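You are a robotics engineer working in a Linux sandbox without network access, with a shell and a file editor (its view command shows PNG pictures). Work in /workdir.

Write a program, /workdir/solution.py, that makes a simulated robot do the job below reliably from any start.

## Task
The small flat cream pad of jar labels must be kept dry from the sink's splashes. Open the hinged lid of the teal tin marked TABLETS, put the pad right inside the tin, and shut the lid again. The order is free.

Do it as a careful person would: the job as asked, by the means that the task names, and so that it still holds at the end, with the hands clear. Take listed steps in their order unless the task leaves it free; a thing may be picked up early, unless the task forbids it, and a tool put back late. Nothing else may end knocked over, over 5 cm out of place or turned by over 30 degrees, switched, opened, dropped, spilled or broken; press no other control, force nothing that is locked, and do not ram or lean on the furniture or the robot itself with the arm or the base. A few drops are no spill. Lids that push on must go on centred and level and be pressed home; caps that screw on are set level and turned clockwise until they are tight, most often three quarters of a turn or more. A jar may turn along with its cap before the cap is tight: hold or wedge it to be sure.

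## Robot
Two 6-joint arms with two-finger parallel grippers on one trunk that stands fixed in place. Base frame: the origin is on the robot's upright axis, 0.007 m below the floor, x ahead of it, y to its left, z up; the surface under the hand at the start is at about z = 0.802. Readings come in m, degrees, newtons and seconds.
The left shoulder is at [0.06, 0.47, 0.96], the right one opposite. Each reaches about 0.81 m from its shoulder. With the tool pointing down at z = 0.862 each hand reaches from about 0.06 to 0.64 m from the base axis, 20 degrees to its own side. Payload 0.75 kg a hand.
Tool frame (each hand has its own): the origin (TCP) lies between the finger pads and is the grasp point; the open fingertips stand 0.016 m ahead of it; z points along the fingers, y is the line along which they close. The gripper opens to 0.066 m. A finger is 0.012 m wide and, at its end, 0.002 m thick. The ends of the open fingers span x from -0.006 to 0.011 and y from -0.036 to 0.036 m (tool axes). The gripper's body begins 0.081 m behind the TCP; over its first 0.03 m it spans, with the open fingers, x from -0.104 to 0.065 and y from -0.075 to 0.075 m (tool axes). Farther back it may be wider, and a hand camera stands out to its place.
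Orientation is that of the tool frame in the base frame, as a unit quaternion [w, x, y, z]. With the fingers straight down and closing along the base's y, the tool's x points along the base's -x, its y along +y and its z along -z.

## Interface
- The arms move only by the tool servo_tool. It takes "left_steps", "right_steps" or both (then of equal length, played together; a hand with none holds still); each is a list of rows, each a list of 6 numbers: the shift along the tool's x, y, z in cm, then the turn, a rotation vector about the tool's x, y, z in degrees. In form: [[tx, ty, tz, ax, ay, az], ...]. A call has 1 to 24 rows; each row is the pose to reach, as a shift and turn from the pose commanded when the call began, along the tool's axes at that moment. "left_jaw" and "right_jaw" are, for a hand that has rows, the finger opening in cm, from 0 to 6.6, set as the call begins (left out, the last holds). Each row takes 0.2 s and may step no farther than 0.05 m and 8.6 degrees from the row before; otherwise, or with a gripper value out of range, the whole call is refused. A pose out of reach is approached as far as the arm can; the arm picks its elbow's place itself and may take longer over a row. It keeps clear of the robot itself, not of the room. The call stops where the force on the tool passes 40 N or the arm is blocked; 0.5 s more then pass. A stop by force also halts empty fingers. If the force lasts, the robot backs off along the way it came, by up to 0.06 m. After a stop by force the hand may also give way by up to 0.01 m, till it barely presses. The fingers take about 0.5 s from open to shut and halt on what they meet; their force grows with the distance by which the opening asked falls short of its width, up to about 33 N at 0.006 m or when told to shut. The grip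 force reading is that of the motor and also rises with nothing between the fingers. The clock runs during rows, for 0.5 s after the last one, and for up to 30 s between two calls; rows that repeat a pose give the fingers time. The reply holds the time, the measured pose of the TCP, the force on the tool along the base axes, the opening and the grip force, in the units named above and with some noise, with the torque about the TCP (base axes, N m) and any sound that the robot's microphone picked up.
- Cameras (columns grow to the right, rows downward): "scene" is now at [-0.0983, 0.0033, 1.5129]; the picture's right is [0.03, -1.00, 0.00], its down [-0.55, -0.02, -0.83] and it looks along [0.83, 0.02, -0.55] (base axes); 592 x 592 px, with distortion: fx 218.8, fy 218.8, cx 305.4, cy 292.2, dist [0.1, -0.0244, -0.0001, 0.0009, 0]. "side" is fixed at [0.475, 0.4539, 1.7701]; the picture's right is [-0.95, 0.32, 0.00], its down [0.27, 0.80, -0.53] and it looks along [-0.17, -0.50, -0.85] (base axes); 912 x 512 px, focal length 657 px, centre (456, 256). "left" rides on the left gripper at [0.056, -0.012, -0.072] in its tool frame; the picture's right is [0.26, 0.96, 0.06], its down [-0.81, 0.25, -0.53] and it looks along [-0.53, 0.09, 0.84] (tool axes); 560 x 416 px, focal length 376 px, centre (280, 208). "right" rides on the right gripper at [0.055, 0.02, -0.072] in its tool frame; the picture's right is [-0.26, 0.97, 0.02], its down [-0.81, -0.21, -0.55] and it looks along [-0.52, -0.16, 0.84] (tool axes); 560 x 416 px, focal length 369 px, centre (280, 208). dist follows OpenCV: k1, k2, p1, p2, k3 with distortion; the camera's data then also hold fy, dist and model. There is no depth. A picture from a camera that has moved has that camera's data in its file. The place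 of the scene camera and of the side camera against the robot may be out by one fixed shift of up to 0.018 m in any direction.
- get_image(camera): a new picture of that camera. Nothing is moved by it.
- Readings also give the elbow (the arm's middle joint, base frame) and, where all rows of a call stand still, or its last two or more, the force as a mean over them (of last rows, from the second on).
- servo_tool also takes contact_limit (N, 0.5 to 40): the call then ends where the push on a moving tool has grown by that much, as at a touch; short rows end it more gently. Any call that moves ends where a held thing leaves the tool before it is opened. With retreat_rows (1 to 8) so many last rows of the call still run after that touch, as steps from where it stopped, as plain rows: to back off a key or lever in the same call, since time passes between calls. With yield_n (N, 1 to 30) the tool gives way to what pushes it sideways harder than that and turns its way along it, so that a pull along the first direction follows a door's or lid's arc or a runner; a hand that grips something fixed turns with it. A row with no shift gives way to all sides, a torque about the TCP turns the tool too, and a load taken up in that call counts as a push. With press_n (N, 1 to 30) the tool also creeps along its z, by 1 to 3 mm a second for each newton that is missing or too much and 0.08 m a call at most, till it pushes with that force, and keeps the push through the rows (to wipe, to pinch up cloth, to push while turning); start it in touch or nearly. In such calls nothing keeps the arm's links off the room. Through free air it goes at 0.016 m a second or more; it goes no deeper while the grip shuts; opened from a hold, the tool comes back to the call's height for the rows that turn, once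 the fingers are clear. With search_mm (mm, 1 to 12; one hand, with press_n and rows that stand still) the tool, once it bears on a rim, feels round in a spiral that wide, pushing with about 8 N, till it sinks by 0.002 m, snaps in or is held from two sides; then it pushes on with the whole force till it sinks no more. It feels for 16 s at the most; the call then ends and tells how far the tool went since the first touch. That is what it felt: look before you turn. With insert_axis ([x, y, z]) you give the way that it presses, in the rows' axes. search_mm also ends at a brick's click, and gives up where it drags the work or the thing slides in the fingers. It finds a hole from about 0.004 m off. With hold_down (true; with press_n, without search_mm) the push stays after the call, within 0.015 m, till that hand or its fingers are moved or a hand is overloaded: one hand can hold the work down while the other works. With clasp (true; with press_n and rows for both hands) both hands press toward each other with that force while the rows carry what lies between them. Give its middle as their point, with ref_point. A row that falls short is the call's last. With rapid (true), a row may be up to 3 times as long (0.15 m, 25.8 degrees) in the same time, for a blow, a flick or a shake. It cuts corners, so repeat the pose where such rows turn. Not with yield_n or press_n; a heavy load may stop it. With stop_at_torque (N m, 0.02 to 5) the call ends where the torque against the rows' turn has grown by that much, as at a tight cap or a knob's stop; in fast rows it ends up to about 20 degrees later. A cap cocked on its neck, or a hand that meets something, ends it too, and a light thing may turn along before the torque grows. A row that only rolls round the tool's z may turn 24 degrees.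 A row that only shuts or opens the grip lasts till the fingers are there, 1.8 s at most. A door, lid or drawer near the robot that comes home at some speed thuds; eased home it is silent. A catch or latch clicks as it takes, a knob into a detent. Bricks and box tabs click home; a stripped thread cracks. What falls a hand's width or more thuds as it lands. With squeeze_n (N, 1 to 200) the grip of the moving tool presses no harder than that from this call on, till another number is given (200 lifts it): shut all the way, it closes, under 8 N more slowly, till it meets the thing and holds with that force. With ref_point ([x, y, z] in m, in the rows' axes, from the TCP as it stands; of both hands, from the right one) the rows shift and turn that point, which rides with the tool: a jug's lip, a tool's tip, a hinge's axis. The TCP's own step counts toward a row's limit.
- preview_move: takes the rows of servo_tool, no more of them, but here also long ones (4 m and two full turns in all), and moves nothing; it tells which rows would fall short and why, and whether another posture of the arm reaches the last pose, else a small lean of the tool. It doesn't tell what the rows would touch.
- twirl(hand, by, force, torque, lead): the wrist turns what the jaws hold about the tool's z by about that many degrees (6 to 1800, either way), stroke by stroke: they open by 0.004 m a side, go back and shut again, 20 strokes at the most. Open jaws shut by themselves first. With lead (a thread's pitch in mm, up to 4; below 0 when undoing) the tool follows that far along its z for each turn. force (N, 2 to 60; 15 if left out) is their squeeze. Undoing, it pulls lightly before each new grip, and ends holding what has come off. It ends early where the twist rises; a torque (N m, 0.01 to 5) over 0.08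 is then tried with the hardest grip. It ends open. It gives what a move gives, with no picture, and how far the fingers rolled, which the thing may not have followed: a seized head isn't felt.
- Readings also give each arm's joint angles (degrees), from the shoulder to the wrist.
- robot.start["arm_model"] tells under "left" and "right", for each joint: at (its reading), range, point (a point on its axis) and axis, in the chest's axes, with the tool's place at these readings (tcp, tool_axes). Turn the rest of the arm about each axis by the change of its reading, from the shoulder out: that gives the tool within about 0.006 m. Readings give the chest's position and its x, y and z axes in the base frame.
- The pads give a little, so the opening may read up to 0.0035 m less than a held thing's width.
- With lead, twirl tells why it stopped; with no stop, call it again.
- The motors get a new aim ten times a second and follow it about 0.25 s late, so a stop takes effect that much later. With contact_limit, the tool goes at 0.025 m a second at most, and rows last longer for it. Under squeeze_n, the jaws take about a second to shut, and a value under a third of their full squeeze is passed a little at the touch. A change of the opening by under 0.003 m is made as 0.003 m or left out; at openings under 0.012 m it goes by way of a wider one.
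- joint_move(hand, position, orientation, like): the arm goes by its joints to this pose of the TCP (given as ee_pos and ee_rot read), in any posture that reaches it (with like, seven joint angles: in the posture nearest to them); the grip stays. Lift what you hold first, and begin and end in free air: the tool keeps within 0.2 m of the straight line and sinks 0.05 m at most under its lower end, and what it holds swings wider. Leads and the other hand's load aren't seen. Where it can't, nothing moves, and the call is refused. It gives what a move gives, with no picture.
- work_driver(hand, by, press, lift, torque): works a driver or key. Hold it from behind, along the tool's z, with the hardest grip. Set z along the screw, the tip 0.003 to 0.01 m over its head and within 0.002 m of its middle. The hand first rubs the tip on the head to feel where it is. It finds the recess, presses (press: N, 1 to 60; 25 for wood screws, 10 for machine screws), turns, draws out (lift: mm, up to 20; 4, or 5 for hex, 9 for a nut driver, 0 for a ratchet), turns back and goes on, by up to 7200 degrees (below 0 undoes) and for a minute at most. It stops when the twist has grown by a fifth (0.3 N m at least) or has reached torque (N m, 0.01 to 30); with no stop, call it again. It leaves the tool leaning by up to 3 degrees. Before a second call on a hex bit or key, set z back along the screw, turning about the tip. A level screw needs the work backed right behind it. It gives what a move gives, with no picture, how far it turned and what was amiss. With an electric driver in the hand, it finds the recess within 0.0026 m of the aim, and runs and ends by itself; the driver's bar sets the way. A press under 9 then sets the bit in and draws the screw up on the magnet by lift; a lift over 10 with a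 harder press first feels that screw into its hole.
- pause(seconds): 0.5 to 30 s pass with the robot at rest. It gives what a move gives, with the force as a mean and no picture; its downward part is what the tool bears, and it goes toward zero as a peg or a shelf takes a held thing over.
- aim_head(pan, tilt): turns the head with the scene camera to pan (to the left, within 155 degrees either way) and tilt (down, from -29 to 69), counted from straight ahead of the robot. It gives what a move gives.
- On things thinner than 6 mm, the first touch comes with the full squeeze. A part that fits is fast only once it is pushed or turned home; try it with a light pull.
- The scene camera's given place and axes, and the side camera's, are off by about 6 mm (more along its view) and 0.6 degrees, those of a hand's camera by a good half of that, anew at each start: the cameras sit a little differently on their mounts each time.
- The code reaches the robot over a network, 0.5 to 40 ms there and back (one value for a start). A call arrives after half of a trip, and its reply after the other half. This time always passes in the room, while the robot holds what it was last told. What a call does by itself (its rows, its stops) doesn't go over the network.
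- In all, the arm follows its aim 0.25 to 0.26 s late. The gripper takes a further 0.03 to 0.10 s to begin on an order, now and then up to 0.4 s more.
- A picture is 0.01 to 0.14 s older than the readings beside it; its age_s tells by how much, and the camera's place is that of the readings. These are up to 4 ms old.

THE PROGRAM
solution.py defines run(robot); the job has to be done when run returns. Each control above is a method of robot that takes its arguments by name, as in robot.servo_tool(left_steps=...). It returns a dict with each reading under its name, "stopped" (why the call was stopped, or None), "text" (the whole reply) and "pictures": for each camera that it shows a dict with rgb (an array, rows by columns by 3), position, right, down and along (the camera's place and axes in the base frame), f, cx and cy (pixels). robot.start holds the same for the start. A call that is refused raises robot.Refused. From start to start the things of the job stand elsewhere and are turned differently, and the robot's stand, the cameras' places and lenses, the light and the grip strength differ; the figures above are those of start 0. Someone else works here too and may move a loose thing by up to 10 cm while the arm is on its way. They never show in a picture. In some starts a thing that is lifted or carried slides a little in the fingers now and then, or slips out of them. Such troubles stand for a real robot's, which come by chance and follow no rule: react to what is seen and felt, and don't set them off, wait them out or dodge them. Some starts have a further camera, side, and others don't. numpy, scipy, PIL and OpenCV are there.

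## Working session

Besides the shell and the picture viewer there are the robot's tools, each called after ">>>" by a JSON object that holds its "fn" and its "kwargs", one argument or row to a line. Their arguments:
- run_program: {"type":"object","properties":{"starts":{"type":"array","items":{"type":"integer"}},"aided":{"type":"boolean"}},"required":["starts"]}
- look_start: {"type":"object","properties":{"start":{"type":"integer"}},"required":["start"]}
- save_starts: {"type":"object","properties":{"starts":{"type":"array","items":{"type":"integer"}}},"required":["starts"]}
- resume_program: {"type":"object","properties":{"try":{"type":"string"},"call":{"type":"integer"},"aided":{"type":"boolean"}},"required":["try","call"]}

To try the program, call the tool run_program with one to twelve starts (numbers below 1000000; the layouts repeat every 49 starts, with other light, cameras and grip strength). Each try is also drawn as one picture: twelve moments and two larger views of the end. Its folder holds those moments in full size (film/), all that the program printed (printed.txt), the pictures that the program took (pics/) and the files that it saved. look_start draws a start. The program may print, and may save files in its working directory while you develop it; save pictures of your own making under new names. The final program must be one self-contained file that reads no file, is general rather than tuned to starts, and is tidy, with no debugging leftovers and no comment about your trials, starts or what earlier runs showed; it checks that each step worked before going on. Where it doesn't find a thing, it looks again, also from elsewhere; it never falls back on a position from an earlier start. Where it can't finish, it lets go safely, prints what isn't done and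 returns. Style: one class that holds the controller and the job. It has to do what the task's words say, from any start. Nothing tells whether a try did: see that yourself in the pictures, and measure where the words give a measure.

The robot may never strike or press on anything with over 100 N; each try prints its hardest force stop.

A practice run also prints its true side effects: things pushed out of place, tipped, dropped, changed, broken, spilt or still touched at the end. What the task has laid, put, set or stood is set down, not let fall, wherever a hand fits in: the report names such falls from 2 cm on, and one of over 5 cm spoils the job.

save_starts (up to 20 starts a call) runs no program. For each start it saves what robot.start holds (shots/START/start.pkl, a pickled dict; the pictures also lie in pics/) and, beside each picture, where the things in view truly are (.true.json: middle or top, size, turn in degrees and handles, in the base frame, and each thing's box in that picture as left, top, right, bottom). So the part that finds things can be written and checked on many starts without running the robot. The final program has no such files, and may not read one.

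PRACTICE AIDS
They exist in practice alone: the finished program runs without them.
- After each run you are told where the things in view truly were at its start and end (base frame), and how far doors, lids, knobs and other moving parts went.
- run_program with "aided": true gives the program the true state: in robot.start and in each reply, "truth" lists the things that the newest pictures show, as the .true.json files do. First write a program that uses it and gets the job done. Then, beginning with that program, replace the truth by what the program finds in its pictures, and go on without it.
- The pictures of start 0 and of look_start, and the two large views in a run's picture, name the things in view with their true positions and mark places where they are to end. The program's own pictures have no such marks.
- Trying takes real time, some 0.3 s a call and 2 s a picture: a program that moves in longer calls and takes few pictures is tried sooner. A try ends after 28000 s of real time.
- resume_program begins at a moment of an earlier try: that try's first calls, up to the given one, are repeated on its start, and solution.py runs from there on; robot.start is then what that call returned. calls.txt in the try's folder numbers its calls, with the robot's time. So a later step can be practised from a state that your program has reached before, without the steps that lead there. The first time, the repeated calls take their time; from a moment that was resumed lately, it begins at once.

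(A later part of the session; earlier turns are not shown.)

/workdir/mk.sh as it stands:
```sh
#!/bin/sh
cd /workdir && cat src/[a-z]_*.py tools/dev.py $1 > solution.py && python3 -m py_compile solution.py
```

```bash
cd /workdir && cat src/f_pad.py src/g_job.py tools/dev.py
```

```text
    # ---------------------------------------------------------------- the pad

    @staticmethod
    def grasping(p):
        """Tools, in the pad's frame, that take it across its width."""
        flip, tilt, along = columns(p)
        return shift(along) @ standing(pointing(0, tilt, np.pi * (flip > 0)))

    @staticmethod
    def above(tool, way):
        """Tools drawn back from the pad: first upward, then also along their fingers."""
        back = 0.55 * np.maximum(way - 0.01, 0)
        return shift(z=way - back) @ tool @ shift(z=-back)

    def laying(self, p):
        """Frames of the pad just above the tablets."""
        x, y, yaw, pitch, roll, hover = columns(p)
        pad = turn(2, yaw) @ turn(1, pitch) @ turn(0, roll)
        height = np.maximum(0.002 - lowest(carry(pad, PAD_CORNERS))[..., 2], 0.013 * hover)
        return self.frame("tin") @ shift(x, y, TABLETS_TOP + height) @ pad

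    def spot(self, p):
        """Frames of the pad on the counter."""
        x, y, yaw = columns(p)
        return self.frame("fryer") @ shift(x, y) @ turn(2, yaw)

    def rate_grasp(self, hand, pad, grasp, lid):
        q = inverse(hand, self.above((pad @ self.grasping(grasp))[:, None], np.array([0.01, 0.05])))
        return self.margin(hand, q, JAW_OPEN, self.tin_body() + self.tin_lid(lid), wanted=0.008) + 0.3 * self.comfort(q)

    @staticmethod
    def rate_hold(grasp):
        """A small bonus for upright fingers near the pad's middle."""
        return -0.002 * grasp[:, 1] ** 4 - 4 * grasp[:, 2] ** 2

    def rate_laying(self, hand, grasp, p, lid):
        pad = self.laying(p)
        q = inverse(hand, shift(z=np.array([0, 0.025, 0.05])) @ (pad @ self.grasping(grasp))[:, None])
        corners = np.abs(carry(np.linalg.inv(self.frame("tin")) @ pad, PAD_CORNERS))[..., :2]
        inside = ([TIN_DEPTH / 2, TIN_WIDTH / 2] - corners).min((1, 2)) - TIN_WALL
        fall = pad[:, 2, 3] - self.x[COUNTER] - TABLETS_TOP
        return (self.margin(hand, q, JAW_LOOSE, self.tin_walls() + self.tin_lid(lid), wanted=0.008)
                + 0.3 * self.comfort(q) + np.minimum(inside - 0.007, 0) + 0.1 * np.minimum(inside - 0.016, 0)
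                - 0.1 * fall + 2 * np.minimum(0.016 - fall, 0) + self.rate_hold(grasp))

    def plan_transfer(self, hand, lid, from_here=True):
        """A grasp and a place in the tin; unless from_here, wherever the pad may have to lie for it."""
        def rate(p):
            score = self.rate_laying(hand, p[:, :3], p[:, 3:], lid)
            return score + self.rate_grasp(hand, self.frame("pad"), p[:, :3], lid) if from_here else score

        return self.best(rate, -np.r_[GRASP_RANGE, LAYING_RANGE], np.r_[GRASP_RANGE, LAYING_RANGE], 4000)

    def plan_relay(self, hand, takers):
        """A grasp and a spot on the counter from where one of the takers' plans will work."""
        def rate(p):
            pad, grasp = self.spot(p[:, 3:]), p[:, :3]
            free = clearance((carry(pad, PAD_BALLS[:, :3]), PAD_BALLS[:, 3]), self.tin_body())
            return (self.rate_grasp(hand, self.frame("pad"), grasp, self.x[LID]) + self.rate_hold(grasp)
                    + self.rate_grasp(hand, pad, grasp, self.x[LID]) + np.minimum(free - 0.015, 0)
                    + self.rate_grasp(taker, pad, plan[:3], self.widest()) + score
                    - 0.005 * distance(pad, self.frame("pad"))[0])

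        plans = []
        for taker, (score, plan) in takers.items():
            plans.append(self.best(rate, [*-GRASP_RANGE, -0.225, -0.16, -np.pi], [*GRASP_RANGE, -0.06, 0.15, np.pi], 3000))
        return max(plans, key=lambda plan: plan[0])

    def check_grip(self, hand):
        if hand in self.held and abs(self.jaw(hand) - PAD_SIZE[1]) > 0.006:
            del self.held[hand]
            raise Trouble("the pad isn't between the fingers")

    def pick(self, hand, grasp):
        """Take the pad off the counter."""
        def tool(way):
            return self.above(self.frame("pad") @ self.grasping(grasp), way)

        self.inspect(hand, "pad", inverse(hand, tool(0)))
        self.travel(hand, inverse(hand, tool(0.05)))
        self.look(hand, "pad")
        self.line(hand, tool(0.014))
        self.look(hand, "pad")
        self.settle(hand, tool(0.009), 0.0015)
        self.line(hand, shift(z=-0.001) @ tool(0), 0.005, free=False)
        self.probe('down', {hand: tool(0)})  # DEV
        self.grip(hand, 0, 6, squeeze_n=SQUEEZE)
        self.probe('grip', {hand: tool(0)})  # DEV
        self.held[hand] = np.linalg.inv(self.grasping(grasp))
        for way in (0.01, 0.05):
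            self.check_grip(hand)
            self.withdraw(hand, tool(way))

    def lay(self, hand, place):
        """Set the pad down at the frame that place gives."""
        def tool(up):
            return shift(z=up) @ place() @ grasp

        grasp = np.linalg.inv(self.held[hand])
        self.travel(hand, inverse(hand, tool(0.05)), 0.02)
        self.look(hand, "tin")
        self.settle(hand, tool(0.04), 0.002)
        self.check_grip(hand)
        self.line(hand, tool(0), 0.007, free=False)
        self.probe('lay', {hand: tool(0)})  # DEV
        self.grip(hand, JAW_LOOSE)
        del self.held[hand]
        self.suppose("pad", place())
        self.withdraw(hand, tool(0.05))
        self.grip(hand, JAW_OPEN, 1, squeeze_n=200)

    def relay(self):
        """If the pad lies badly for its way into the tin, move it to a better spot first."""
        direct = max(self.plan_transfer(hand, self.widest())[0] for hand in HANDS)
        if direct > -0.009:
            return
        takers = {hand: self.plan_transfer(hand, self.widest(), False) for hand in HANDS}
        score, p, hand = max(((*self.plan_relay(hand, takers), hand) for hand in HANDS), key=lambda plan: plan[0])
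        self.note('relay', round(1e3 * direct), round(1e3 * score), hand, p)  # DEV
        if score > max(direct + 0.003, -0.03):
            self.park(OTHER[hand])
            self.pick(hand, p[:3])
            self.lay(hand, lambda: shift(z=0.001) @ self.spot(p[3:]))
            self.inspect(hand, "pad")

    def transfer(self):
        """Put the pad into the open tin."""
        hand, p = self.choose(lambda hand: self.plan_transfer(hand, self.x[LID]), "put the pad into the tin")
        self.park(OTHER[hand])
        self.inspect(hand, "tin", inverse(hand, self.laying(p[3:]) @ self.grasping(p[:3])))
        self.pick(hand, p[:3])
        self.lay(hand, lambda: self.laying(p[3:]))
        self.pad_inside = True
        self.inspect(hand, "pad")

    # ---------------------------------------------------------------- the job

    def prepare(self):
        """Learn how the hands' cameras sit from the fingers in their pictures, and clear the head's view."""
        for hand in HANDS:
            picture = self.robot.start["pictures"][hand]
            self.observe("fingers", dict(picture, camera=hand, joints=self.read_joints(hand), jaw=self.jaw(hand)), 0.4)
            self.line(hand, forward(hand, home(hand)), 0.035)

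    def survey(self):
        """Find the things with the head's camera, then look at them more closely."""
        things = ["fryer", "tin"] + ["pad"] * (not self.pad_inside)
        for pan, tilt in ((5, 45), (25, 35), (-15, 55)):
            self.robot.aim_head(pan=pan, tilt=tilt)
            view = self.take("scene")
            while things and self.locate(things[0], view):
                things.pop(0)
            if not things:
                break
        if "fryer" not in self.seen:
            raise Trouble("the counter wasn't found")
        self.seek("tin")
        if not self.pad_inside or self.x[LID] > 60 * DEG:
            self.seek("pad")

    def seek(self, thing):
        """Look for a thing with the hands' cameras: where it was seen last, in the tin, all over the counter."""
        places = [(self.frame(thing), self.pad_inside)] * (thing in self.seen)
        places += [(self.frame("tin"), True)] * (thing == "pad" and bool(self.x[LID] > 60 * DEG))
        places += [(self.frame("fryer") @ shift(-0.15, y), False) for y in (0.12, -0.02, -0.16)]
        for place, inside in places:
            if thing == "pad":
                self.pad_inside = inside
            self.suppose(thing, place)
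            hand = "left" if place[1, 3] > -0.04 else "right"
            self.park(OTHER[hand])
            with suppress(Trouble):
                return self.inspect(hand, thing)
        raise Trouble(f"the {thing} wasn't found")

    def carry_on(self):
        """Do what is left of the job, going by where the pad and the lid are."""
        if not self.pad_inside:
            self.repeat(self.release_catch, lambda: self.x[LID] > 2.5 * DEG, "the catch holds")
            self.relay()
            self.repeat(lambda: self.swing(self.widest()), lambda: self.x[LID] > self.widest() - 8 * DEG,
                        "the lid doesn't stay open")
            self.transfer()
        self.repeat(lambda: self.swing(4 * DEG), lambda: self.x[LID] < 15 * DEG, "the lid doesn't come down")
        self.repeat(self.press_home, lambda: self.shut, "the lid doesn't go home")

    @staticmethod
    def repeat(step, worked, complaint):
        for _ in range(3):
            if not worked():
                step()
        if not worked():
            raise Trouble(complaint)

    def back_off(self):
        """Put down what is held, and take both hands away."""
        for hand in HANDS:
            with suppress(Trouble, self.robot.Refused):
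                if hand in self.held:
                    self.lay(hand, lambda: self.frame("pad"))
            with suppress(Trouble, self.robot.Refused):
                if not self.parked(hand):
                    self.held.pop(hand, None)
                    self.grip(hand, JAW_OPEN, squeeze_n=200)
                    self.park(hand)

    def work(self):
        self.prepare()
        for _ in range(3):
            try:
                self.survey()
                self.carry_on()
            except (Trouble, self.robot.Refused) as trouble:
                print(f"Trouble: {trouble}.")
                self.note('TROUBLE', trouble)  # DEV
            self.back_off()
            if self.shut:
                return
        print("Not done:", "the lid isn't shut." if self.pad_inside else "the pad isn't in the tin.")


import pickle, time
np.set_printoptions(precision=4, suppress=True, linewidth=170)
class Rec:
    def __init__(s, robot):
        s.r = robot; s.start = robot.start; s.log = [robot.start]; s.Refused = robot.Refused; s.truth = {}; s.see(robot.start)
    def see(s, r):
        for t in (r.get('truth') or []):
            if isinstance(t, dict): s.truth[t['name']] = t
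    def __getattr__(s, name):
        def f(**k):
            r = getattr(s.r, name)(**k); s.see(r); s.log.append(dict(r, _call=(name, k)))
            if r.get('stopped'): open('fits.txt', 'a').write(f"{len(s.log) - 1} STOP {r['stopped'][:70]} {r['left_force']} {r['right_force']}\n")
            for l in r.get('text', '').split('\n'):
                if 'sound' in l.lower() or 'heard' in l.lower(): open('fits.txt', 'a').write(f"{len(s.log) - 1} {l}\n")
            return r
        return f
    def tin(s):
        t = s.truth['tablets tin']; l = s.truth['tablets tin lid']
        return np.array([*t['centre'][:2], np.radians(t['yaw'] - 90), np.radians(l['now']), t['foot_top_z'][0]])
    def pad(s):
        t = s.truth['pad of jar labels']; return np.array([*t['centre'][:2], np.radians(t['yaw'])])
def draw(job, d):
    thing, view, x, points, found, miss, clarity = d
    im = (255 * (view['rgb'][:, :, ::-1] / 255.) ** .7).astype('u1').copy(); k = 1; o = np.zeros(2)
    if view['camera'] == 'scene':
        k = 1 if thing == 'fryer' else 4; o = points.mean(0) - np.array([280, 208]) / k
        im = cv2.warpAffine(im, np.array([[k, 0, -k * o[0]], [0, k, -k * o[1]]]), (560, 416), flags=cv2.INTER_CUBIC)
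    for X in job.parts(thing, view, x)[:3]:
        cv2.polylines(im, [cv2.convexHull(((job.project(view, x, X)[0].clip(-4000, 4000) - o) * k * 16).astype('i4'))], True, (0, 0, 255), 1, cv2.LINE_AA, 4)
    for q, m, c in zip((found - o) * k, miss, clarity):
        if c > 0: cv2.circle(im, tuple(q.round().astype(int)), 1, (0, 255, 0) if abs(m) < 1.6 else (255, 0, 255), -1)
    return im
def note(job, what, *a):
    n = len(job.robot.log) - 1
    if what == 'observe':
        thing, cam, share, x, shares = a; d = job.dbg.get(x.tobytes()); job.dbg = {}
        s = f'{n} {thing}/{cam} {shares}'
        if thing == 'fingers': s += ' mount %s' % np.round(x[MOUNT[cam]][:3] * 1000, 1)
        else:
            s += ' at %.3f %.3f %.0f z0 %.3f lid %.1f' % (*x[PLACE[thing]][:2], x[PLACE[thing]][2] / DEG, x[COUNTER], x[LID] / DEG)
            if cam in HANDS and d:
                rel = lambda x: (np.linalg.inv(job.frame(thing, x)) @ job.view_tool(d[1], x))[:3, 3]
                s += ' rel %s' % np.round((rel(x) - rel(job.x)) * 1000)
        job.last = s; job.im = d and draw(job, d)
        if not hasattr(job, 'offline'):
            open('fits.txt', 'a').write(s + '\n')
            if d: cv2.imwrite(f'fit_{n:03d}_{thing}_{cam}.jpg', job.im)
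    elif not hasattr(job, 'offline'): open('fits.txt', 'a').write(' '.join(map(str, (n, what, *a))) + '\n')
LabelsIntoTin.note = note
def probe(job, tag, goals):
    rec = job.robot; F = job.frame('tin')[:3, :3].T; I = lambda v: ','.join('%.0f' % a for a in v); s = ''
    for h, T in goals.items(): s += f" {h[0]} {I(F @ (job.tool(h) - T)[:3, 3] * 1000)} F {I(F @ job.reading[h + '_force'])} w {job.jaw(h) * 1000:.1f}"
    if rec.truth:
        rec.see(rec.r.get_image(camera='scene')); rec.log.append(dict(_call=('probe', 0))); t = rec.truth['tablets tin']
        s += f" | tin {t['centre']} {t['yaw']} {t.get('tilt', '')} lid {rec.truth['tablets tin lid']['now']}"
    job.note(tag, s)
LabelsIntoTin.probe = probe
def run(robot):
    rec = Rec(robot); t0 = time.time(); c0 = time.process_time()
    try: LabelsIntoTin(rec).work()
    finally:
        pickle.dump(rec.log, open('log.pkl', 'wb')); open('fits.txt', 'a').write('%d calls %.0f s cpu %.0f\n' % (len(rec.log), time.time() - t0, time.process_time() - c0))
```

```bash
cd /workdir && cat src/c_vision.py && ./mk.sh && cat tools/ev.sh tools/cat.sh off.sh && ls tools runs | head -150
```

```text
    # ---------------------------------------------------------------- seeing

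    @staticmethod
    def camera_frame(picture):
        frame = np.eye(4)
        frame[:3] = np.transpose([picture[key] for key in ("right", "down", "along", "position")])
        return frame

    def take(self, camera):
        """A new picture, with the state of the hand that took it."""
        view = dict(self.robot.get_image(camera=camera)["pictures"][camera], camera=camera)
        if camera in HANDS:
            view.update(joints=self.read_joints(camera), jaw=self.jaw(camera))
        return view

    def view_tool(self, view, x):
        return forward(view["camera"], view["joints"] + x[OFFSETS[view["camera"]]])

    def eye(self, view, x):
        """The true frame of the camera."""
        camera = view["camera"]
        error = shift(*x[MOUNT[camera]][:3])
        error[:3, :3] = Rotation.from_rotvec(x[MOUNT[camera]][3:]).as_matrix()
        if camera in HANDS:
            return self.view_tool(view, x) @ self.bracket[camera] @ error
        return self.camera_frame(view) @ error

    def project(self, view, x, points):
        """The pixels of points, and their depths."""
        local = carry(np.linalg.inv(self.eye(view, x)), points)
        depth = np.maximum(local[:, 2:], 0.005)
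        plane = local[:, :2] / depth
        if view.get("dist") is not None:
            k1, k2 = view["dist"][:2]
            r2 = np.minimum((plane ** 2).sum(1, keepdims=True), 3)
            plane = plane * (1 + k1 * r2 + k2 * r2 ** 2)
        focal = [view["f"], view.get("fy") or view["f"]]
        return plane * focal + [view["cx"], view["cy"]], depth[:, 0]

    def frame(self, thing, x=None):
        """The frame of a thing that stands on the counter."""
        x = self.x if x is None else x
        px, py, yaw = columns(x[..., PLACE[thing]])
        return shift(px, py, x[..., COUNTER]) @ turn(2, yaw)

    def lid_frame(self, angle, x=None):
        return self.frame("tin", x) @ shift(*HINGE) @ turn(1, -np.asarray(angle))

    def parts(self, thing, view, x):
        """The corners of each convex part of a thing."""
        if thing == "fingers":
            return [carry(self.view_tool(view, x), part) for part in fingers(view["jaw"], 2)]
        frame = self.frame(thing, x)
        if thing == "fryer":
            return [carry(frame, COUNTER_CORNERS), carry(frame, FRYER_CORNERS)]
        if thing == "pad":
            return [carry(frame, PAD_CORNERS + self.pad_inside * TABLETS_TOP * UP)]
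        lid = self.lid_frame(x[..., LID], x)
        return [carry(frame, BODY_CORNERS), carry(lid, LID_CORNERS), carry(lid, TAB_CORNERS),
                carry(frame, LABEL_CORNERS), carry(lid, ROD_CORNERS)]

    def features(self, thing, view, x):
        """The parts that show: each with its kind of likeness and the parts that may cover it."""
        if thing == "pad":
            return [(0, 0, [])]
        if thing != "tin":
            return [(0, 0, [1]), (1, 0, [0])]
        eye = (np.linalg.inv(self.frame("tin", x)) @ self.eye(view, x))[:3, 3]
        features = [(0, 0, [1, 2]), (1, 0, [0, 2]), (2, 1, [])]
        if eye[0] > TIN_DEPTH / 2 + 0.15 * np.linalg.norm(eye):
            features.append((3, 2, [1, 2]))
        if eye[0] < HINGE[0] - eye[2] * max(0.15, np.sin(x[LID] - 1)) and view["camera"] in HANDS:
            features.append((4, 1, []))
        return features

    def hidden(self, thing, view):
        """The pixels where something else stands before the thing."""
        mask = np.zeros(view["rgb"].shape[:2], np.uint8)
        if thing == "fingers":
            return mask > 0
        covers = []
        if view["camera"] in HANDS:
            covers += [carry(self.view_tool(view, self.x), part) for part in fingers(view["jaw"])]
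        covers += [carry(self.tool(hand) @ pad, 1.1 * PAD_CORNERS) for hand, pad in self.held.items()]
        if thing == "pad":
            boxes = self.tin_walls() + self.tin_lid(self.x[LID]) if self.pad_inside else self.tin()
            rays = np.linspace(self.parts("pad", view, self.x)[0], self.eye(view, self.x)[:3, 3], 200).reshape(-1, 3)
            covers += [box_corners(box) for box in boxes if not self.pad_inside or gap(rays, box).min() < 0.002]
        for corners in covers:
            pixels, depth = self.project(view, self.x, corners)
            if depth.max() > 0.01:
                cv2.fillConvexPoly(mask, cv2.convexHull(pixels.clip(-4000, 4000).astype(np.int32)), 1)
        for hand in set(HANDS) - {view["camera"]}:
            centres, radii = arm_balls(hand, self.joints(hand), self.jaw(hand))
            for pixel, depth, radius in zip(*self.project(view, self.x, centres), radii):
                if depth > radius + 0.02:
                    cv2.circle(mask, tuple(pixel.astype(int)), int(view["f"] * (radius + 0.004) / depth), 1, -1)
        return cv2.dilate(mask, np.ones((11, 11) if view["camera"] in HANDS else (3, 3))) > 0

    def likeness(self, thing, view):
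        """Images that step down by about one where a part of the thing ends; NaN where it is hidden."""
        smooth = cv2.GaussianBlur(view["rgb"].astype(np.float32), (0, 0), 0.7)
        red, green, blue = columns(smooth)
        cyan = 0.6 * green + 0.4 * blue
        teal = np.clip((cyan - red) / (cyan + red + 25), -0.04, 0.2) / 0.1
        brass = np.clip((red - blue) / (red + blue + 20), -0.1, 1) / 0.25
        cream = np.log(red + 20) / 0.6
        dark = -np.log(red + green + blue + 30) / 0.5
        likeness = np.dstack({"tin": [teal, brass, cream], "pad": [cream] * 3}.get(thing, [dark] * 3))
        likeness[self.hidden(thing, view)] = np.nan
        return likeness

    def outline(self, thing, view, x):
        """Points on the parts' outlines: weights of the corners, pixels, outward normals and kinds."""
        parts = self.parts(thing, view, x)
        pixels, depth = self.project(view, x, np.vstack(parts))
        first = np.cumsum([0] + [len(part) for part in parts])
        hulls = [a + cv2.convexHull(pixels[a:b].astype(np.float32), returnPoints=False).ravel()
                 for a, b in zip(first, first[1:])]
        sides = [pixels[np.roll(hull, -1)] - pixels[hull] for hull in hulls]
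        lengths = [np.hypot(*side.T) + 1e-9 for side in sides]
        outward = [side[:, ::-1] * [1, -1] / length[:, None] for side, length in zip(sides, lengths)]
        spacing = 4 if view["camera"] in HANDS or thing == "fryer" else 1.5
        found = []
        for part, kind, covers in self.features(thing, view, x):
            counts = np.minimum(lengths[part] / spacing + 0.4, 80).astype(int)
            side = np.repeat(np.arange(len(counts)), counts)
            along = np.concatenate([(np.arange(count) + 0.5) / count for count in counts])
            a, b = hulls[part][side], np.roll(hulls[part], -1)[side]
            points, normals = pixels[a] + along[:, None] * sides[part][side], outward[part][side]
            keep = np.minimum(depth[a], depth[b]) > 0.01
            if thing == "fingers":
                keep &= np.minimum(a % 8, b % 8) < 4
            for other in covers:
                beyond = (points + 0.5 * spacing * normals)[:, None] - pixels[hulls[other]]
                keep &= (beyond * outward[other]).sum(-1).max(1) > 0.3 * spacing
            share = (along * depth[a] / (along * depth[a] + (1 - along) * depth[b]))[:, None]
            weights = (1 - share) * np.eye(len(pixels))[a] + share * np.eye(len(pixels))[b]
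            found.append((weights[keep], points[keep], normals[keep], np.full(keep.sum(), kind)))
        return [np.concatenate(column) for column in zip(*found)]

    def slopes(self, thing, view, x, weights):
        """How the outline's pixels move with each unknown."""
        def pixels(state):
            return self.project(view, state, weights @ np.vstack(self.parts(thing, view, state)))[0]

        camera = view["camera"]
        used = np.r_[MOUNT[camera], OFFSETS.get(camera, slice(0, 0)), COUNTER, LID,
                     PLACE.get(thing, slice(0, 0))]
        slopes, points = np.zeros((len(weights), 2, UNKNOWNS)), pixels(x)
        for i in used:
            slopes[:, :, i] = (pixels(x + 1e-5 * np.eye(UNKNOWNS)[i]) - points) / 1e-5
        return slopes

    def coarse_match(self, likeness, points, normals, kinds, slopes, doubt):
        """The likely change of the unknowns that lays the outline best on the picture."""
        values, vectors = np.linalg.eigh(doubt)
        root = vectors * np.sqrt(values.clip(0))
        _, sizes, modes = np.linalg.svd((slopes @ root).reshape(-1, UNKNOWNS), full_matrices=False)
        basis = root @ modes[:7].T
        motion = np.float32(slopes @ basis).reshape(-1, basis.shape[1])
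        blur = np.clip(sizes[0] / np.sqrt(len(points)) / 4, 0.8, 9)
        best = np.zeros((1, basis.shape[1]), np.float32)
        for spread in (1.4, 0.6, 0.35, 0.2, 0.1):
            smooth = cv2.GaussianBlur(likeness, (0, 0), blur / 2)
            trials = best[self.random.integers(len(best), size=1000)]
            trials[20:] += spread * self.random.normal(size=trials[20:].shape)
            moved = points + (trials @ motion.T).reshape(len(trials), -1, 2)
            steps = sample(smooth, moved - blur * normals) - sample(smooth, moved + blur * normals)
            steps = np.nan_to_num(steps[:, np.arange(len(points)), kinds]).clip(-1, 1)
            best = trials[np.argsort(0.002 * (trials ** 2).sum(1) - steps.mean(1))[:6]]
            blur = max(0.8, 0.7 * blur)
        return basis @ best[0]

    @staticmethod
    def edges(colour, likeness, points, normals, kinds, reach):
        """The way along each normal to the thing's edge, and how clear that edge is."""
        way, rows = np.arange(-reach - 3, reach + 3.1, 0.5), np.arange(len(points))
        across = normals[:, None, None, ::-1] * [1, -1] * np.array([[-1], [0], [1]])
        grid = points[:, None, None] + way[:, None, None] * normals[:, None, None] + across
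        colours, likes = sample(colour, grid).mean(2), sample(likeness, grid).mean(2)[rows, :, kinds]
        contrast = np.nan_to_num(np.linalg.norm(colours[:, 8:-4] - colours[:, 4:-8], axis=-1))
        score = contrast * np.nan_to_num(likes[:, :-12] - likes[:, 12:]).clip(0, 1)
        peak = score[:, 1:-1].argmax(1) + 1
        a, b, c = (contrast[rows, peak + k] for k in (-1, 0, 1))
        fraction = np.clip(0.5 * (a - c) / np.minimum(a - 2 * b + c, -1e-6), -1, 1)
        strength = score[rows, peak]
        return way[6:-6][peak] + 0.5 * fraction, np.minimum(strength / 20, 1) * (strength > 3)

    def match(self, thing, view, prior, doubt):
        """Fit the thing's outline to a picture: the share that fits, the estimate and its doubt."""
        likeness, colour = self.likeness(thing, view), view["rgb"].astype(np.float32)
        if thing in ("fingers", "tin"):
            colour = 16 * np.sqrt(colour + (4 if thing == "fingers" else 20))
        x, information = prior.copy(), np.linalg.inv(doubt)
        for reach in (0, 8, 5, 3, 3) if view["camera"] in HANDS else (0, 2, 2, 1.5):
            outline = self.outline(thing, view, x)
            seen = np.isfinite(sample(likeness, outline[1])[:, 0]) if len(outline[1]) else np.zeros(0)
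            if seen.sum() < 16:
                return 0.0, prior, doubt
            weights, points, normals, kinds = (column[seen] for column in outline)
            slopes = self.slopes(thing, view, x, weights)
            if not reach:
                few = slice(None, None, len(points) // 100 + 1)
                x += self.coarse_match(likeness, points[few], normals[few], kinds[few], slopes[few], doubt)
                continue
            gaps, clarity = self.edges(colour, likeness, points, normals, kinds, reach)
            slope = np.einsum("na,nak->nk", normals, slopes)
            scale, change = max(0.75, reach / 3), np.zeros(UNKNOWNS)
            for _ in range(5):
                miss = (gaps - slope @ change) / scale
                weight = (0.02 if thing == "fryer" else 0.15) * clarity / (1 + miss ** 2) / scale ** 2
                total = information + slope.T @ (weight[:, None] * slope)
                change = np.linalg.solve(total, slope.T @ (weight * gaps) - information @ (x - prior))
            x += change
        self.dbg[x.tobytes()] = (thing, view, x, points, points + gaps[:, None] * normals, miss, clarity)  # DEV
        return np.mean((np.abs(miss) < 1.6) * np.minimum(3 * clarity, 1)), x, np.linalg.inv(total)

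    def observe(self, thing, view, needed, guesses=None):
        """Take over the best fit of a thing if enough of its outline is there; gives that share, or 0."""
        fits = [self.match(thing, view, x, self.P) for x in guesses or [self.x]]
        while not guesses and len(fits) < 3 and fits[-1][0] < 0.85:
            fits.append(self.match(thing, view, self.x, self.P))
        share, x, doubt = max(fits, key=lambda fit: fit[0])
        self.note('observe', thing, view["camera"], share, x, [round(float(f[0]), 2) for f in fits])  # DEV
        if share < needed:
            return 0
        self.x, self.P = x, doubt
        return share

    def search(self, thing, view, frame, low, high, lid=(0, 0)):
        """The unknowns with the thing where its hull fits best, within bounds (x, y, yaw) in a frame."""
        size = {"fryer": 0.02, "tin": 0.007, "pad": 0.005}[thing] * view["f"]
        blur = max(1.2, size / np.linalg.norm((self.eye(view, self.x) - frame)[:3, 3]))
        likeness = cv2.GaussianBlur(self.likeness(thing, view)[..., 0], (0, 0), blur / 2)
        directions = turn(2, np.arange(24) * np.pi / 12)[:, :2, 0]

        def unknowns(p):
            x, place = np.tile(self.x, (len(p), 1)), frame @ shift(p[:, 0], p[:, 1]) @ turn(2, p[:, 2])
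            x[:, PLACE[thing]] = np.c_[place[:, :2, 3], np.arctan2(place[:, 1, 0], place[:, 0, 0])]
            if thing == "tin":
                x[:, LID] = p[:, 3]
            return x

        def rate(p):
            corners = np.concatenate(self.parts(thing, view, unknowns(p))[:2], 1)
            pixels = self.project(view, self.x, corners.reshape(-1, 3))[0].reshape(len(p), -1, 2)
            hull = np.take_along_axis(pixels, (pixels @ directions.T).argmax(1)[..., None], 1)
            sides = np.roll(hull, -1, 1) - hull
            lengths = np.linalg.norm(sides, axis=-1, keepdims=True) + 1e-6
            points = hull[:, :, None] + sides[:, :, None] * np.linspace(0.1, 0.9, 5)[:, None]
            out = blur * (sides[..., ::-1] * [1, -1] / lengths)[:, :, None]
            steps = sum(np.nan_to_num(sample(likeness, points - k * out) - sample(likeness, points + k * out))
                        .clip(-2, 2) for k in (1, 3))
            return (steps * lengths).mean(2).sum(1) / lengths.sum((1, 2))

        return unknowns(self.best(rate, [*low, lid[0]], [*high, lid[1]], 3000)[1][None])[0]

    def forget(self, index, spread):
        """Drop what is known of some unknowns beyond the given spread."""
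        index = np.r_[index]
        self.P[index] = self.P[:, index] = 0
        self.P[index, index] = np.square(spread)

    def loosen(self, index, spread):
        """Allow for a change of some unknowns."""
        index = np.r_[index]
        self.P[index, index] += np.square(spread)

    def suppose(self, thing, frame):
        """Take a thing to be at about this frame."""
        self.x[PLACE[thing]] = *frame[:2, 3], np.arctan2(frame[1, 0], frame[0, 0])
        self.loosen(PLACE[thing], [0.004, 0.004, 3 * DEG])

    def guesses(self, thing, view):
        """Search a picture for a thing anew: the tin with its lid down or up and its front either way."""
        counter = self.frame("fryer")
        self.forget(PLACE[thing], [0.012, 0.012, 0.08])
        if thing == "fryer":
            return [self.search(thing, view, shift(z=self.x[COUNTER]), (0.4, -0.3, -1), (0.9, 0.5, 1))] * 2
        if thing == "pad" and self.pad_inside:
            return [self.search(thing, view, self.frame("tin"), (-0.03, -0.05, 0), (0.03, 0.05, np.pi))]
        if thing == "pad":
            return [self.search(thing, view, counter, (-0.27, -0.23, 0), (-0.03, 0.2, np.pi))]
        self.forget(LID, 0.15)
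        guesses = [self.search(thing, view, counter, (-0.28, -0.24, -np.pi), (-0.05, 0.2, np.pi), lid)
                   for lid in ((0, 0.35), (0.35, 1.75))]
        turned = guesses[0].copy()
        turned[PLACE[thing]] += [0, 0, np.pi]
        return [*guesses, turned]

    def locate(self, thing, view):
        """Find a thing where it was or, if that fits clearly better, elsewhere. False if it isn't found."""
        needed = {"fryer": 0.4, "tin": 0.5, "pad": 0.6}[thing]
        share = thing in self.seen and self.observe(thing, view, needed)
        if share < 0.8:
            kept = self.x.copy(), self.P.copy()
            if self.observe(thing, view, max(needed, share + 0.12), self.guesses(thing, view)):
                self.seen.add(thing)
                return True
            self.x, self.P = kept
        return share > 0

    def look(self, hand, thing):
        """Refine the estimates by a close picture, if that can show enough of the thing."""
        view = self.take(hand)
        points = self.outline(thing, view, self.x)[1]
        shown = len(points) and np.isfinite(sample(self.likeness(thing, view), points)[:, 0]).sum()
        if shown > 60 and not self.observe(thing, view, 0.4):
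            raise Trouble(f"the {thing} isn't where it was seen")

    def inspect(self, hand, thing, near=None):
        """Look at all of a thing with a hand's camera; near are the joint angles of a move planned for it."""
        for _ in range(3):
            self.travel(hand, self.viewpoint(hand, thing, self.joints(hand) if near is None else near), 0.035)
            before = self.frame(thing)
            if not self.locate(thing, self.take(hand)):
                break
            moved, turned = distance(before, self.frame(thing))
            if moved < 0.015 and (turned < 8 * DEG or near is None):
                return
            if near is not None:
                break
        raise Trouble(f"the {thing} isn't where it was seen")
#!/bin/sh
# short events of runs with a prefix
for d in /workdir/runs/$1*; do echo "== ${d##*/}"; grep -E "TROUBLE|STOP|relay|release|put the|lay |calls|heard" $d/fits.txt | sed -e 's/(array.*//' -e 's/stopped in row//' -e 's/; the comm.*//' -e 's/| tin.*//' | cut -c1-110 | tr '\n' ';'; echo; done
#!/bin/sh
echo "== $1"; grep -E "release|^[0-9]+ (set|\()|STOP" /workdir/runs/$1/fits.txt | grep -v "held thing" | head -$2 | sed -e 's/ w 6[56].[0-9]//' -e 's/array//g' -e 's/stopped in row//' -e 's/  */ /g' -e 's/0\.\([0-9][0-9][0-9]\)[0-9]/.\1/g'| cut -c1-170
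#!/bin/sh
cd /workdir && cat src/[a-z]_*.py tools/dev.py tools/expbase.py tools/offbase.py $1 > /tmp/t_$$.py && shift && OMP_NUM_THREADS=1 OPENBLAS_NUM_THREADS=1 python3 /tmp/t_$$.py "$@"
runs:
004_start4
005_start13
005_start4
005_start40
005_start7
006_start1
006_start10
006_start3
006_start40
006_start8
007_start14
007_start27
007_start34
008_start37
009_start11
009_start15
009_start17
010_start37
011_start11
011_start37
012_start13
012_start2
013_start13
013_start2
014_start37
015_start37
016_start2
016_start37
017_start2
017_start37
017_start43
018_start24
018_start37
018_start43
019_start111
019_start13
019_start62
020_start13
021_start13
021_start2
021_start37
022_start10
022_start2
022_start22
022_start37
023_start10
023_start37
024_start2
024_start24
024_start37
025_start17
025_start23
026_start17
027_start17
028_start2
028_start23
029_start1
029_start10
029_start14
029_start22
029_start37
029_start4
029_start45
029_start47
029_start5
029_start9
030_start26
031_start26

tools:
base.py
calls.py
cat.sh
data.py
dev.py
ev.sh
expbase.py
fs.py
lg.py
mont.py
off1.py
offbase.py
summ.py
summ2.py
tile.py
truth.py
vis.py
```

>>> {"fn": "run_program", "kwargs": {
  "starts": [10,14,9,22,47,27],
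  "aided": true
}}

```text
start 10: the program ran to its end; ended at 491 s after 279 calls; force stops 2, the hardest at 40 N; side effects: none; picture: runs/032_start10/film.png
truly, at the start (base frame, m): tablets tin lid middle [0.49, -0.015, 0.959], turned to -0.0 degrees (shut 0.0, open 100.0); pad of jar labels middle [0.391, 0.134, 0.908], turned 28.0 degrees; tablets tin middle [0.49, -0.016, 0.93], turned -176.0 degrees; left fryer dial middle [0.597, 0.242, 1.153], turned to 0.0 degrees (shut 0.0, open 240.0); right fryer dial middle [0.596, 0.067, 1.153], turned to 0.0 degrees (shut 0.0, open 240.0)
truly, at the end (base frame, m): tablets tin lid middle [0.497, -0.047, 0.959], turned to -0.0 degrees (shut 0.0, open 100.0); pad of jar labels middle [0.391, 0.134, 0.908], turned 28.0 degrees; tablets tin middle [0.497, -0.048, 0.93], turned -176.0 degrees; left fryer dial middle [0.597, 0.242, 1.153], turned to 0.0 degrees (shut 0.0, open 240.0)
truly, parts that move: tablets tin lid turns from 0 (shut) to 100 (open) degrees: -0 at the start, -0 to 0.1 on the way, -0 at the end; left fryer dial turns from 0 (shut) to 240 (open) degrees: 0 at the start, 0 to 0 on the way, 0 at the end; right fryer dial turns from 0 (shut) to 240 (open) degrees: 0 at the start, 0 to 0 on the way, 0 at the end; right fryer drawer slides from 0 (shut) to 200 (open) mm: 0 at the start, 0 to 0 on the way, 0 at the end; left fryer drawer slides from 0 (shut) to 200 (open) mm: 0 at the start, 0 to 0 on the way, 0 at the end; hot tap turns from 0 (shut) to 80 (open) degrees: 0 at the start, 0 to 0 on the way, 0 at the end
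Trouble: the catch holds.
Trouble: the catch holds.
Trouble: the tin isn't where it was seen.
Not done: the pad isn't in the tin.

start 14: the program ran to its end; ended at 538 s after 335 calls; force stops 2, the hardest at 40 N; side effects: tablet tin was pushed out of place; picture: runs/032_start14/film.png
truly, at the start (base frame, m): tablets tin lid middle [0.477, 0.004, 0.96], turned to -0.0 degrees (shut 0.0, open 100.0); pad of jar labels middle [0.562, 0.2, 0.909], turned 171.0 degrees; tablets tin middle [0.476, 0.005, 0.931], turned 24.0 degrees; right fryer dial middle [0.635, 0.086, 1.153], turned to 0.0 degrees (shut 0.0, open 240.0); left fryer dial middle [0.641, 0.261, 1.153], turned to 0.0 degrees (shut 0.0, open 240.0); washing-up bowl middle [0.519, -0.666, 0.87], turned -92.0 degrees
truly, at the end (base frame, m): tablets tin lid middle [0.462, 0.099, 0.96], turned to -0.0 degrees (shut 0.0, open 100.0); pad of jar labels middle [0.562, 0.2, 0.909], turned 171.0 degrees; tablets tin middle [0.461, 0.099, 0.931], turned 24.0 degrees; left fryer dial middle [0.641, 0.261, 1.153], turned to 0.0 degrees (shut 0.0, open 240.0)
truly, parts that move: tablets tin lid turns from 0 (shut) to 100 (open) degrees: -0 at the start, -0 to 0.1 on the way, -0 at the end; right fryer dial turns from 0 (shut) to 240 (open) degrees: 0 at the start, 0 to 0 on the way, 0 at the end; left fryer dial turns from 0 (shut) to 240 (open) degrees: 0 at the start, 0 to 0 on the way, 0 at the end; right fryer drawer slides from 0 (shut) to 200 (open) mm: 0 at the start, 0 to 0 on the way, 0 at the end; left fryer drawer slides from 0 (shut) to 200 (open) mm: 0 at the start, 0 to 0 on the way, 0 at the end
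Trouble: the catch holds.
Trouble: the catch holds.
Trouble: the catch holds.
Not done: the pad isn't in the tin.

start 9: the program ran to its end; ended at 443 s after 248 calls; force stops 4, the hardest at 40 N; side effects: tablet tipped; picture: runs/032_start9/film.png
truly, at the start (base frame, m): tablets tin lid middle [0.473, -0.034, 0.963], turned to -0.0 degrees (shut 0.0, open 100.0); pad of jar labels middle [0.453, 0.09, 0.913], turned -21.0 degrees; tablets tin middle [0.473, -0.035, 0.935], turned -170.0 degrees; left fryer dial middle [0.578, 0.233, 1.157], turned to 0.0 degrees (shut 0.0, open 240.0); left fryer drawer middle [0.62, 0.236, 0.987], slid to 0.0 (shut 0.0, open 0.2)
truly, at the end (base frame, m): tablets tin lid middle [0.49, -0.064, 0.963], turned to -0.0 degrees (shut 0.0, open 100.0); pad of jar labels middle [0.453, 0.09, 0.913], turned -21.0 degrees; tablets tin middle [0.49, -0.065, 0.935], turned -171.0 degrees; left fryer dial middle [0.578, 0.233, 1.157], turned to 0.0 degrees (shut 0.0, open 240.0)
truly, parts that move: tablets tin lid turns from 0 (shut) to 100 (open) degrees: -0 at the start, -0 to 0.1 on the way, -0 at the end; left fryer dial turns from 0 (shut) to 240 (open) degrees: 0 at the start, 0 to 0 on the way, 0 at the end; left fryer drawer slides from 0 (shut) to 200 (open) mm: 0 at the start, 0 to 0 on the way, 0 at the end; right fryer dial turns from 0 (shut) to 240 (open) degrees: 0 at the start, 0 to 0 on the way, 0 at the end; right fryer drawer slides from 0 (shut) to 200 (open) mm: 0 at the start, 0 to 0 on the way, 0 at the end; hot tap turns from 0 (shut) to 80 (open) degrees: 0 at the start, 0 to 0 on the way, 0 at the end
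Trouble: the tin isn't where it was seen.
Trouble: the tin isn't where it was seen.
Trouble: the catch holds.
Not done: the pad isn't in the tin.

start 22: the program ran to its end; ended at 352 s after 199 calls; force stops 2, the hardest at 40 N; side effects: none; picture: runs/032_start22/film.png
truly, at the start (base frame, m): tablets tin lid middle [0.43, 0.065, 0.97], turned to -0.0 degrees (shut 0.0, open 100.0); pad of jar labels middle [0.422, 0.223, 0.919], turned -79.0 degrees; tablets tin middle [0.43, 0.066, 0.941], turned 8.0 degrees; right fryer dial middle [0.569, 0.168, 1.163], turned to 0.0 degrees (shut 0.0, open 240.0); left fryer dial middle [0.553, 0.342, 1.163], turned to 0.0 degrees (shut 0.0, open 240.0); right fryer drawer middle [0.611, 0.172, 0.993], slid to 0.0 (shut 0.0, open 0.2); left fryer drawer middle [0.595, 0.346, 0.993], slid to 0.0 (shut 0.0, open 0.2); washing-up bowl middle [0.575, -0.585, 0.88], turned -85.0 degrees; air fryer middle [0.696, 0.267, 1.068], turned -85.0 degrees
truly, at the end (base frame, m): tablets tin lid middle [0.438, 0.069, 0.97], turned to -0.0 degrees (shut 0.0, open 100.0); pad of jar labels middle [0.422, 0.065, 0.938], turned -143.0 degrees; tablets tin middle [0.438, 0.07, 0.941], turned 10.0 degrees; left fryer dial middle [0.553, 0.342, 1.163], turned to 0.0 degrees (shut 0.0, open 240.0); left fryer drawer middle [0.595, 0.346, 0.993], slid to 0.0 (shut 0.0, open 0.2); right fryer dial middle [0.569, 0.168, 1.163], turned to 0.0 degrees (shut 0.0, open 240.0)
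truly, parts that move: tablets tin lid turns from 0 (shut) to 100 (open) degrees: -0 at the start, -0 to 90.1 on the way, -0 at the end; right fryer dial turns from 0 (shut) to 240 (open) degrees: 0 at the start, 0 to 0 on the way, 0 at the end; left fryer dial turns from 0 (shut) to 240 (open) degrees: 0 at the start, 0 to 0 on the way, 0 at the end; right fryer drawer slides from 0 (shut) to 200 (open) mm: 0 at the start, 0 to 0 on the way, 0 at the end; left fryer drawer slides from 0 (shut) to 200 (open) mm: 0 at the start, 0 to 0 on the way, 0 at the end; dishwasher door turns from 0 (shut) to 88 (open) degrees: -0 at the start, -0 to -0 on the way, -0 at the end

start 47: the program ran to its end; ended at 374 s after 194 calls; force stops 3, the hardest at 40 N; side effects: none; picture: runs/032_start47/film.png
truly, at the start (base frame, m): tablets tin lid middle [0.452, -0.089, 0.956], turned to -0.0 degrees (shut 0.0, open 100.0); pad of jar labels middle [0.423, 0.13, 0.906], turned -8.0 degrees; tablets tin middle [0.451, -0.089, 0.928], turned 55.0 degrees; left fryer dial middle [0.6, 0.162, 1.15], turned to 0.0 degrees (shut 0.0, open 240.0); right fryer dial middle [0.599, -0.013, 1.15], turned to 0.0 degrees (shut 0.0, open 240.0); left fryer drawer middle [0.642, 0.162, 0.979], slid to 0.0 (shut 0.0, open 0.2); right fryer drawer middle [0.641, -0.013, 0.979], slid to 0.0 (shut 0.0, open 0.2)
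truly, at the end (base frame, m): tablets tin lid middle [0.383, -0.039, 1.011], turned to 91.2 degrees (shut 0.0, open 100.0); pad of jar labels middle [0.391, 0.094, 0.906], turned -18.0 degrees; tablets tin middle [0.437, -0.069, 0.928], turned 61.0 degrees; left fryer dial middle [0.6, 0.162, 1.15], turned to 0.0 degrees (shut 0.0, open 240.0)
truly, parts that move: tablets tin lid turns from 0 (shut) to 100 (open) degrees: -0 at the start, -0 to 99.2 on the way, 91.2 at the end; left fryer dial turns from 0 (shut) to 240 (open) degrees: 0 at the start, 0 to 0 on the way, 0 at the end; right fryer dial turns from 0 (shut) to 240 (open) degrees: 0 at the start, 0 to 0 on the way, 0 at the end; left fryer drawer slides from 0 (shut) to 200 (open) mm: 0 at the start, 0 to 0 on the way, 0 at the end; right fryer drawer slides from 0 (shut) to 200 (open) mm: 0 at the start, 0 to 0 on the way, 0 at the end; dishwasher door turns from 0 (shut) to 88 (open) degrees: -0 at the start, -0 to -0 on the way, -0 at the end
Trouble: the tin isn't where it was seen.
Trouble: the pad isn't between the fingers.
Trouble: the left arm was stopped on its way.
Not done: the pad isn't in the tin.

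start 27: the program ran to its end; ended at 595 s after 358 calls; force stops 5, the hardest at 40 N; side effects: none; picture: runs/032_start27/film.png
truly, at the start (base frame, m): tablets tin lid middle [0.529, -0.09, 0.972], turned to -0.0 degrees (shut 0.0, open 100.0); pad of jar labels middle [0.497, 0.12, 0.921], turned 154.0 degrees; tablets tin middle [0.528, -0.09, 0.943], turned 71.0 degrees; right fryer dial middle [0.65, -0.011, 1.166], turned to 0.0 degrees (shut 0.0, open 240.0)
truly, at the end (base frame, m): tablets tin lid middle [0.5, -0.083, 0.972], turned to -0.0 degrees (shut 0.0, open 100.0); pad of jar labels middle [0.497, 0.12, 0.921], turned 154.0 degrees; tablets tin middle [0.499, -0.083, 0.943], turned 67.0 degrees
truly, parts that move: tablets tin lid turns from 0 (shut) to 100 (open) degrees: -0 at the start, -0 to 0.8 on the way, -0 at the end; right fryer dial turns from 0 (shut) to 240 (open) degrees: 0 at the start, 0 to 0 on the way, 0 at the end; right fryer drawer slides from 0 (shut) to 200 (open) mm: 0 at the start, 0 to 0 on the way, 0 at the end; left fryer dial turns from 0 (shut) to 240 (open) degrees: 0 at the start, 0 to 0 on the way, 0 at the end; left fryer drawer slides from 0 (shut) to 200 (open) mm: 0 at the start, 0 to 0 on the way, 0 at the end; hot tap turns from 0 (shut) to 80 (open) degrees: 0 at the start, 0 to 0 on the way, 0 at the end
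Trouble: the catch holds.
Trouble: the catch holds.
Trouble: the lid doesn't stay open.
Not done: the pad isn't in the tin.
```

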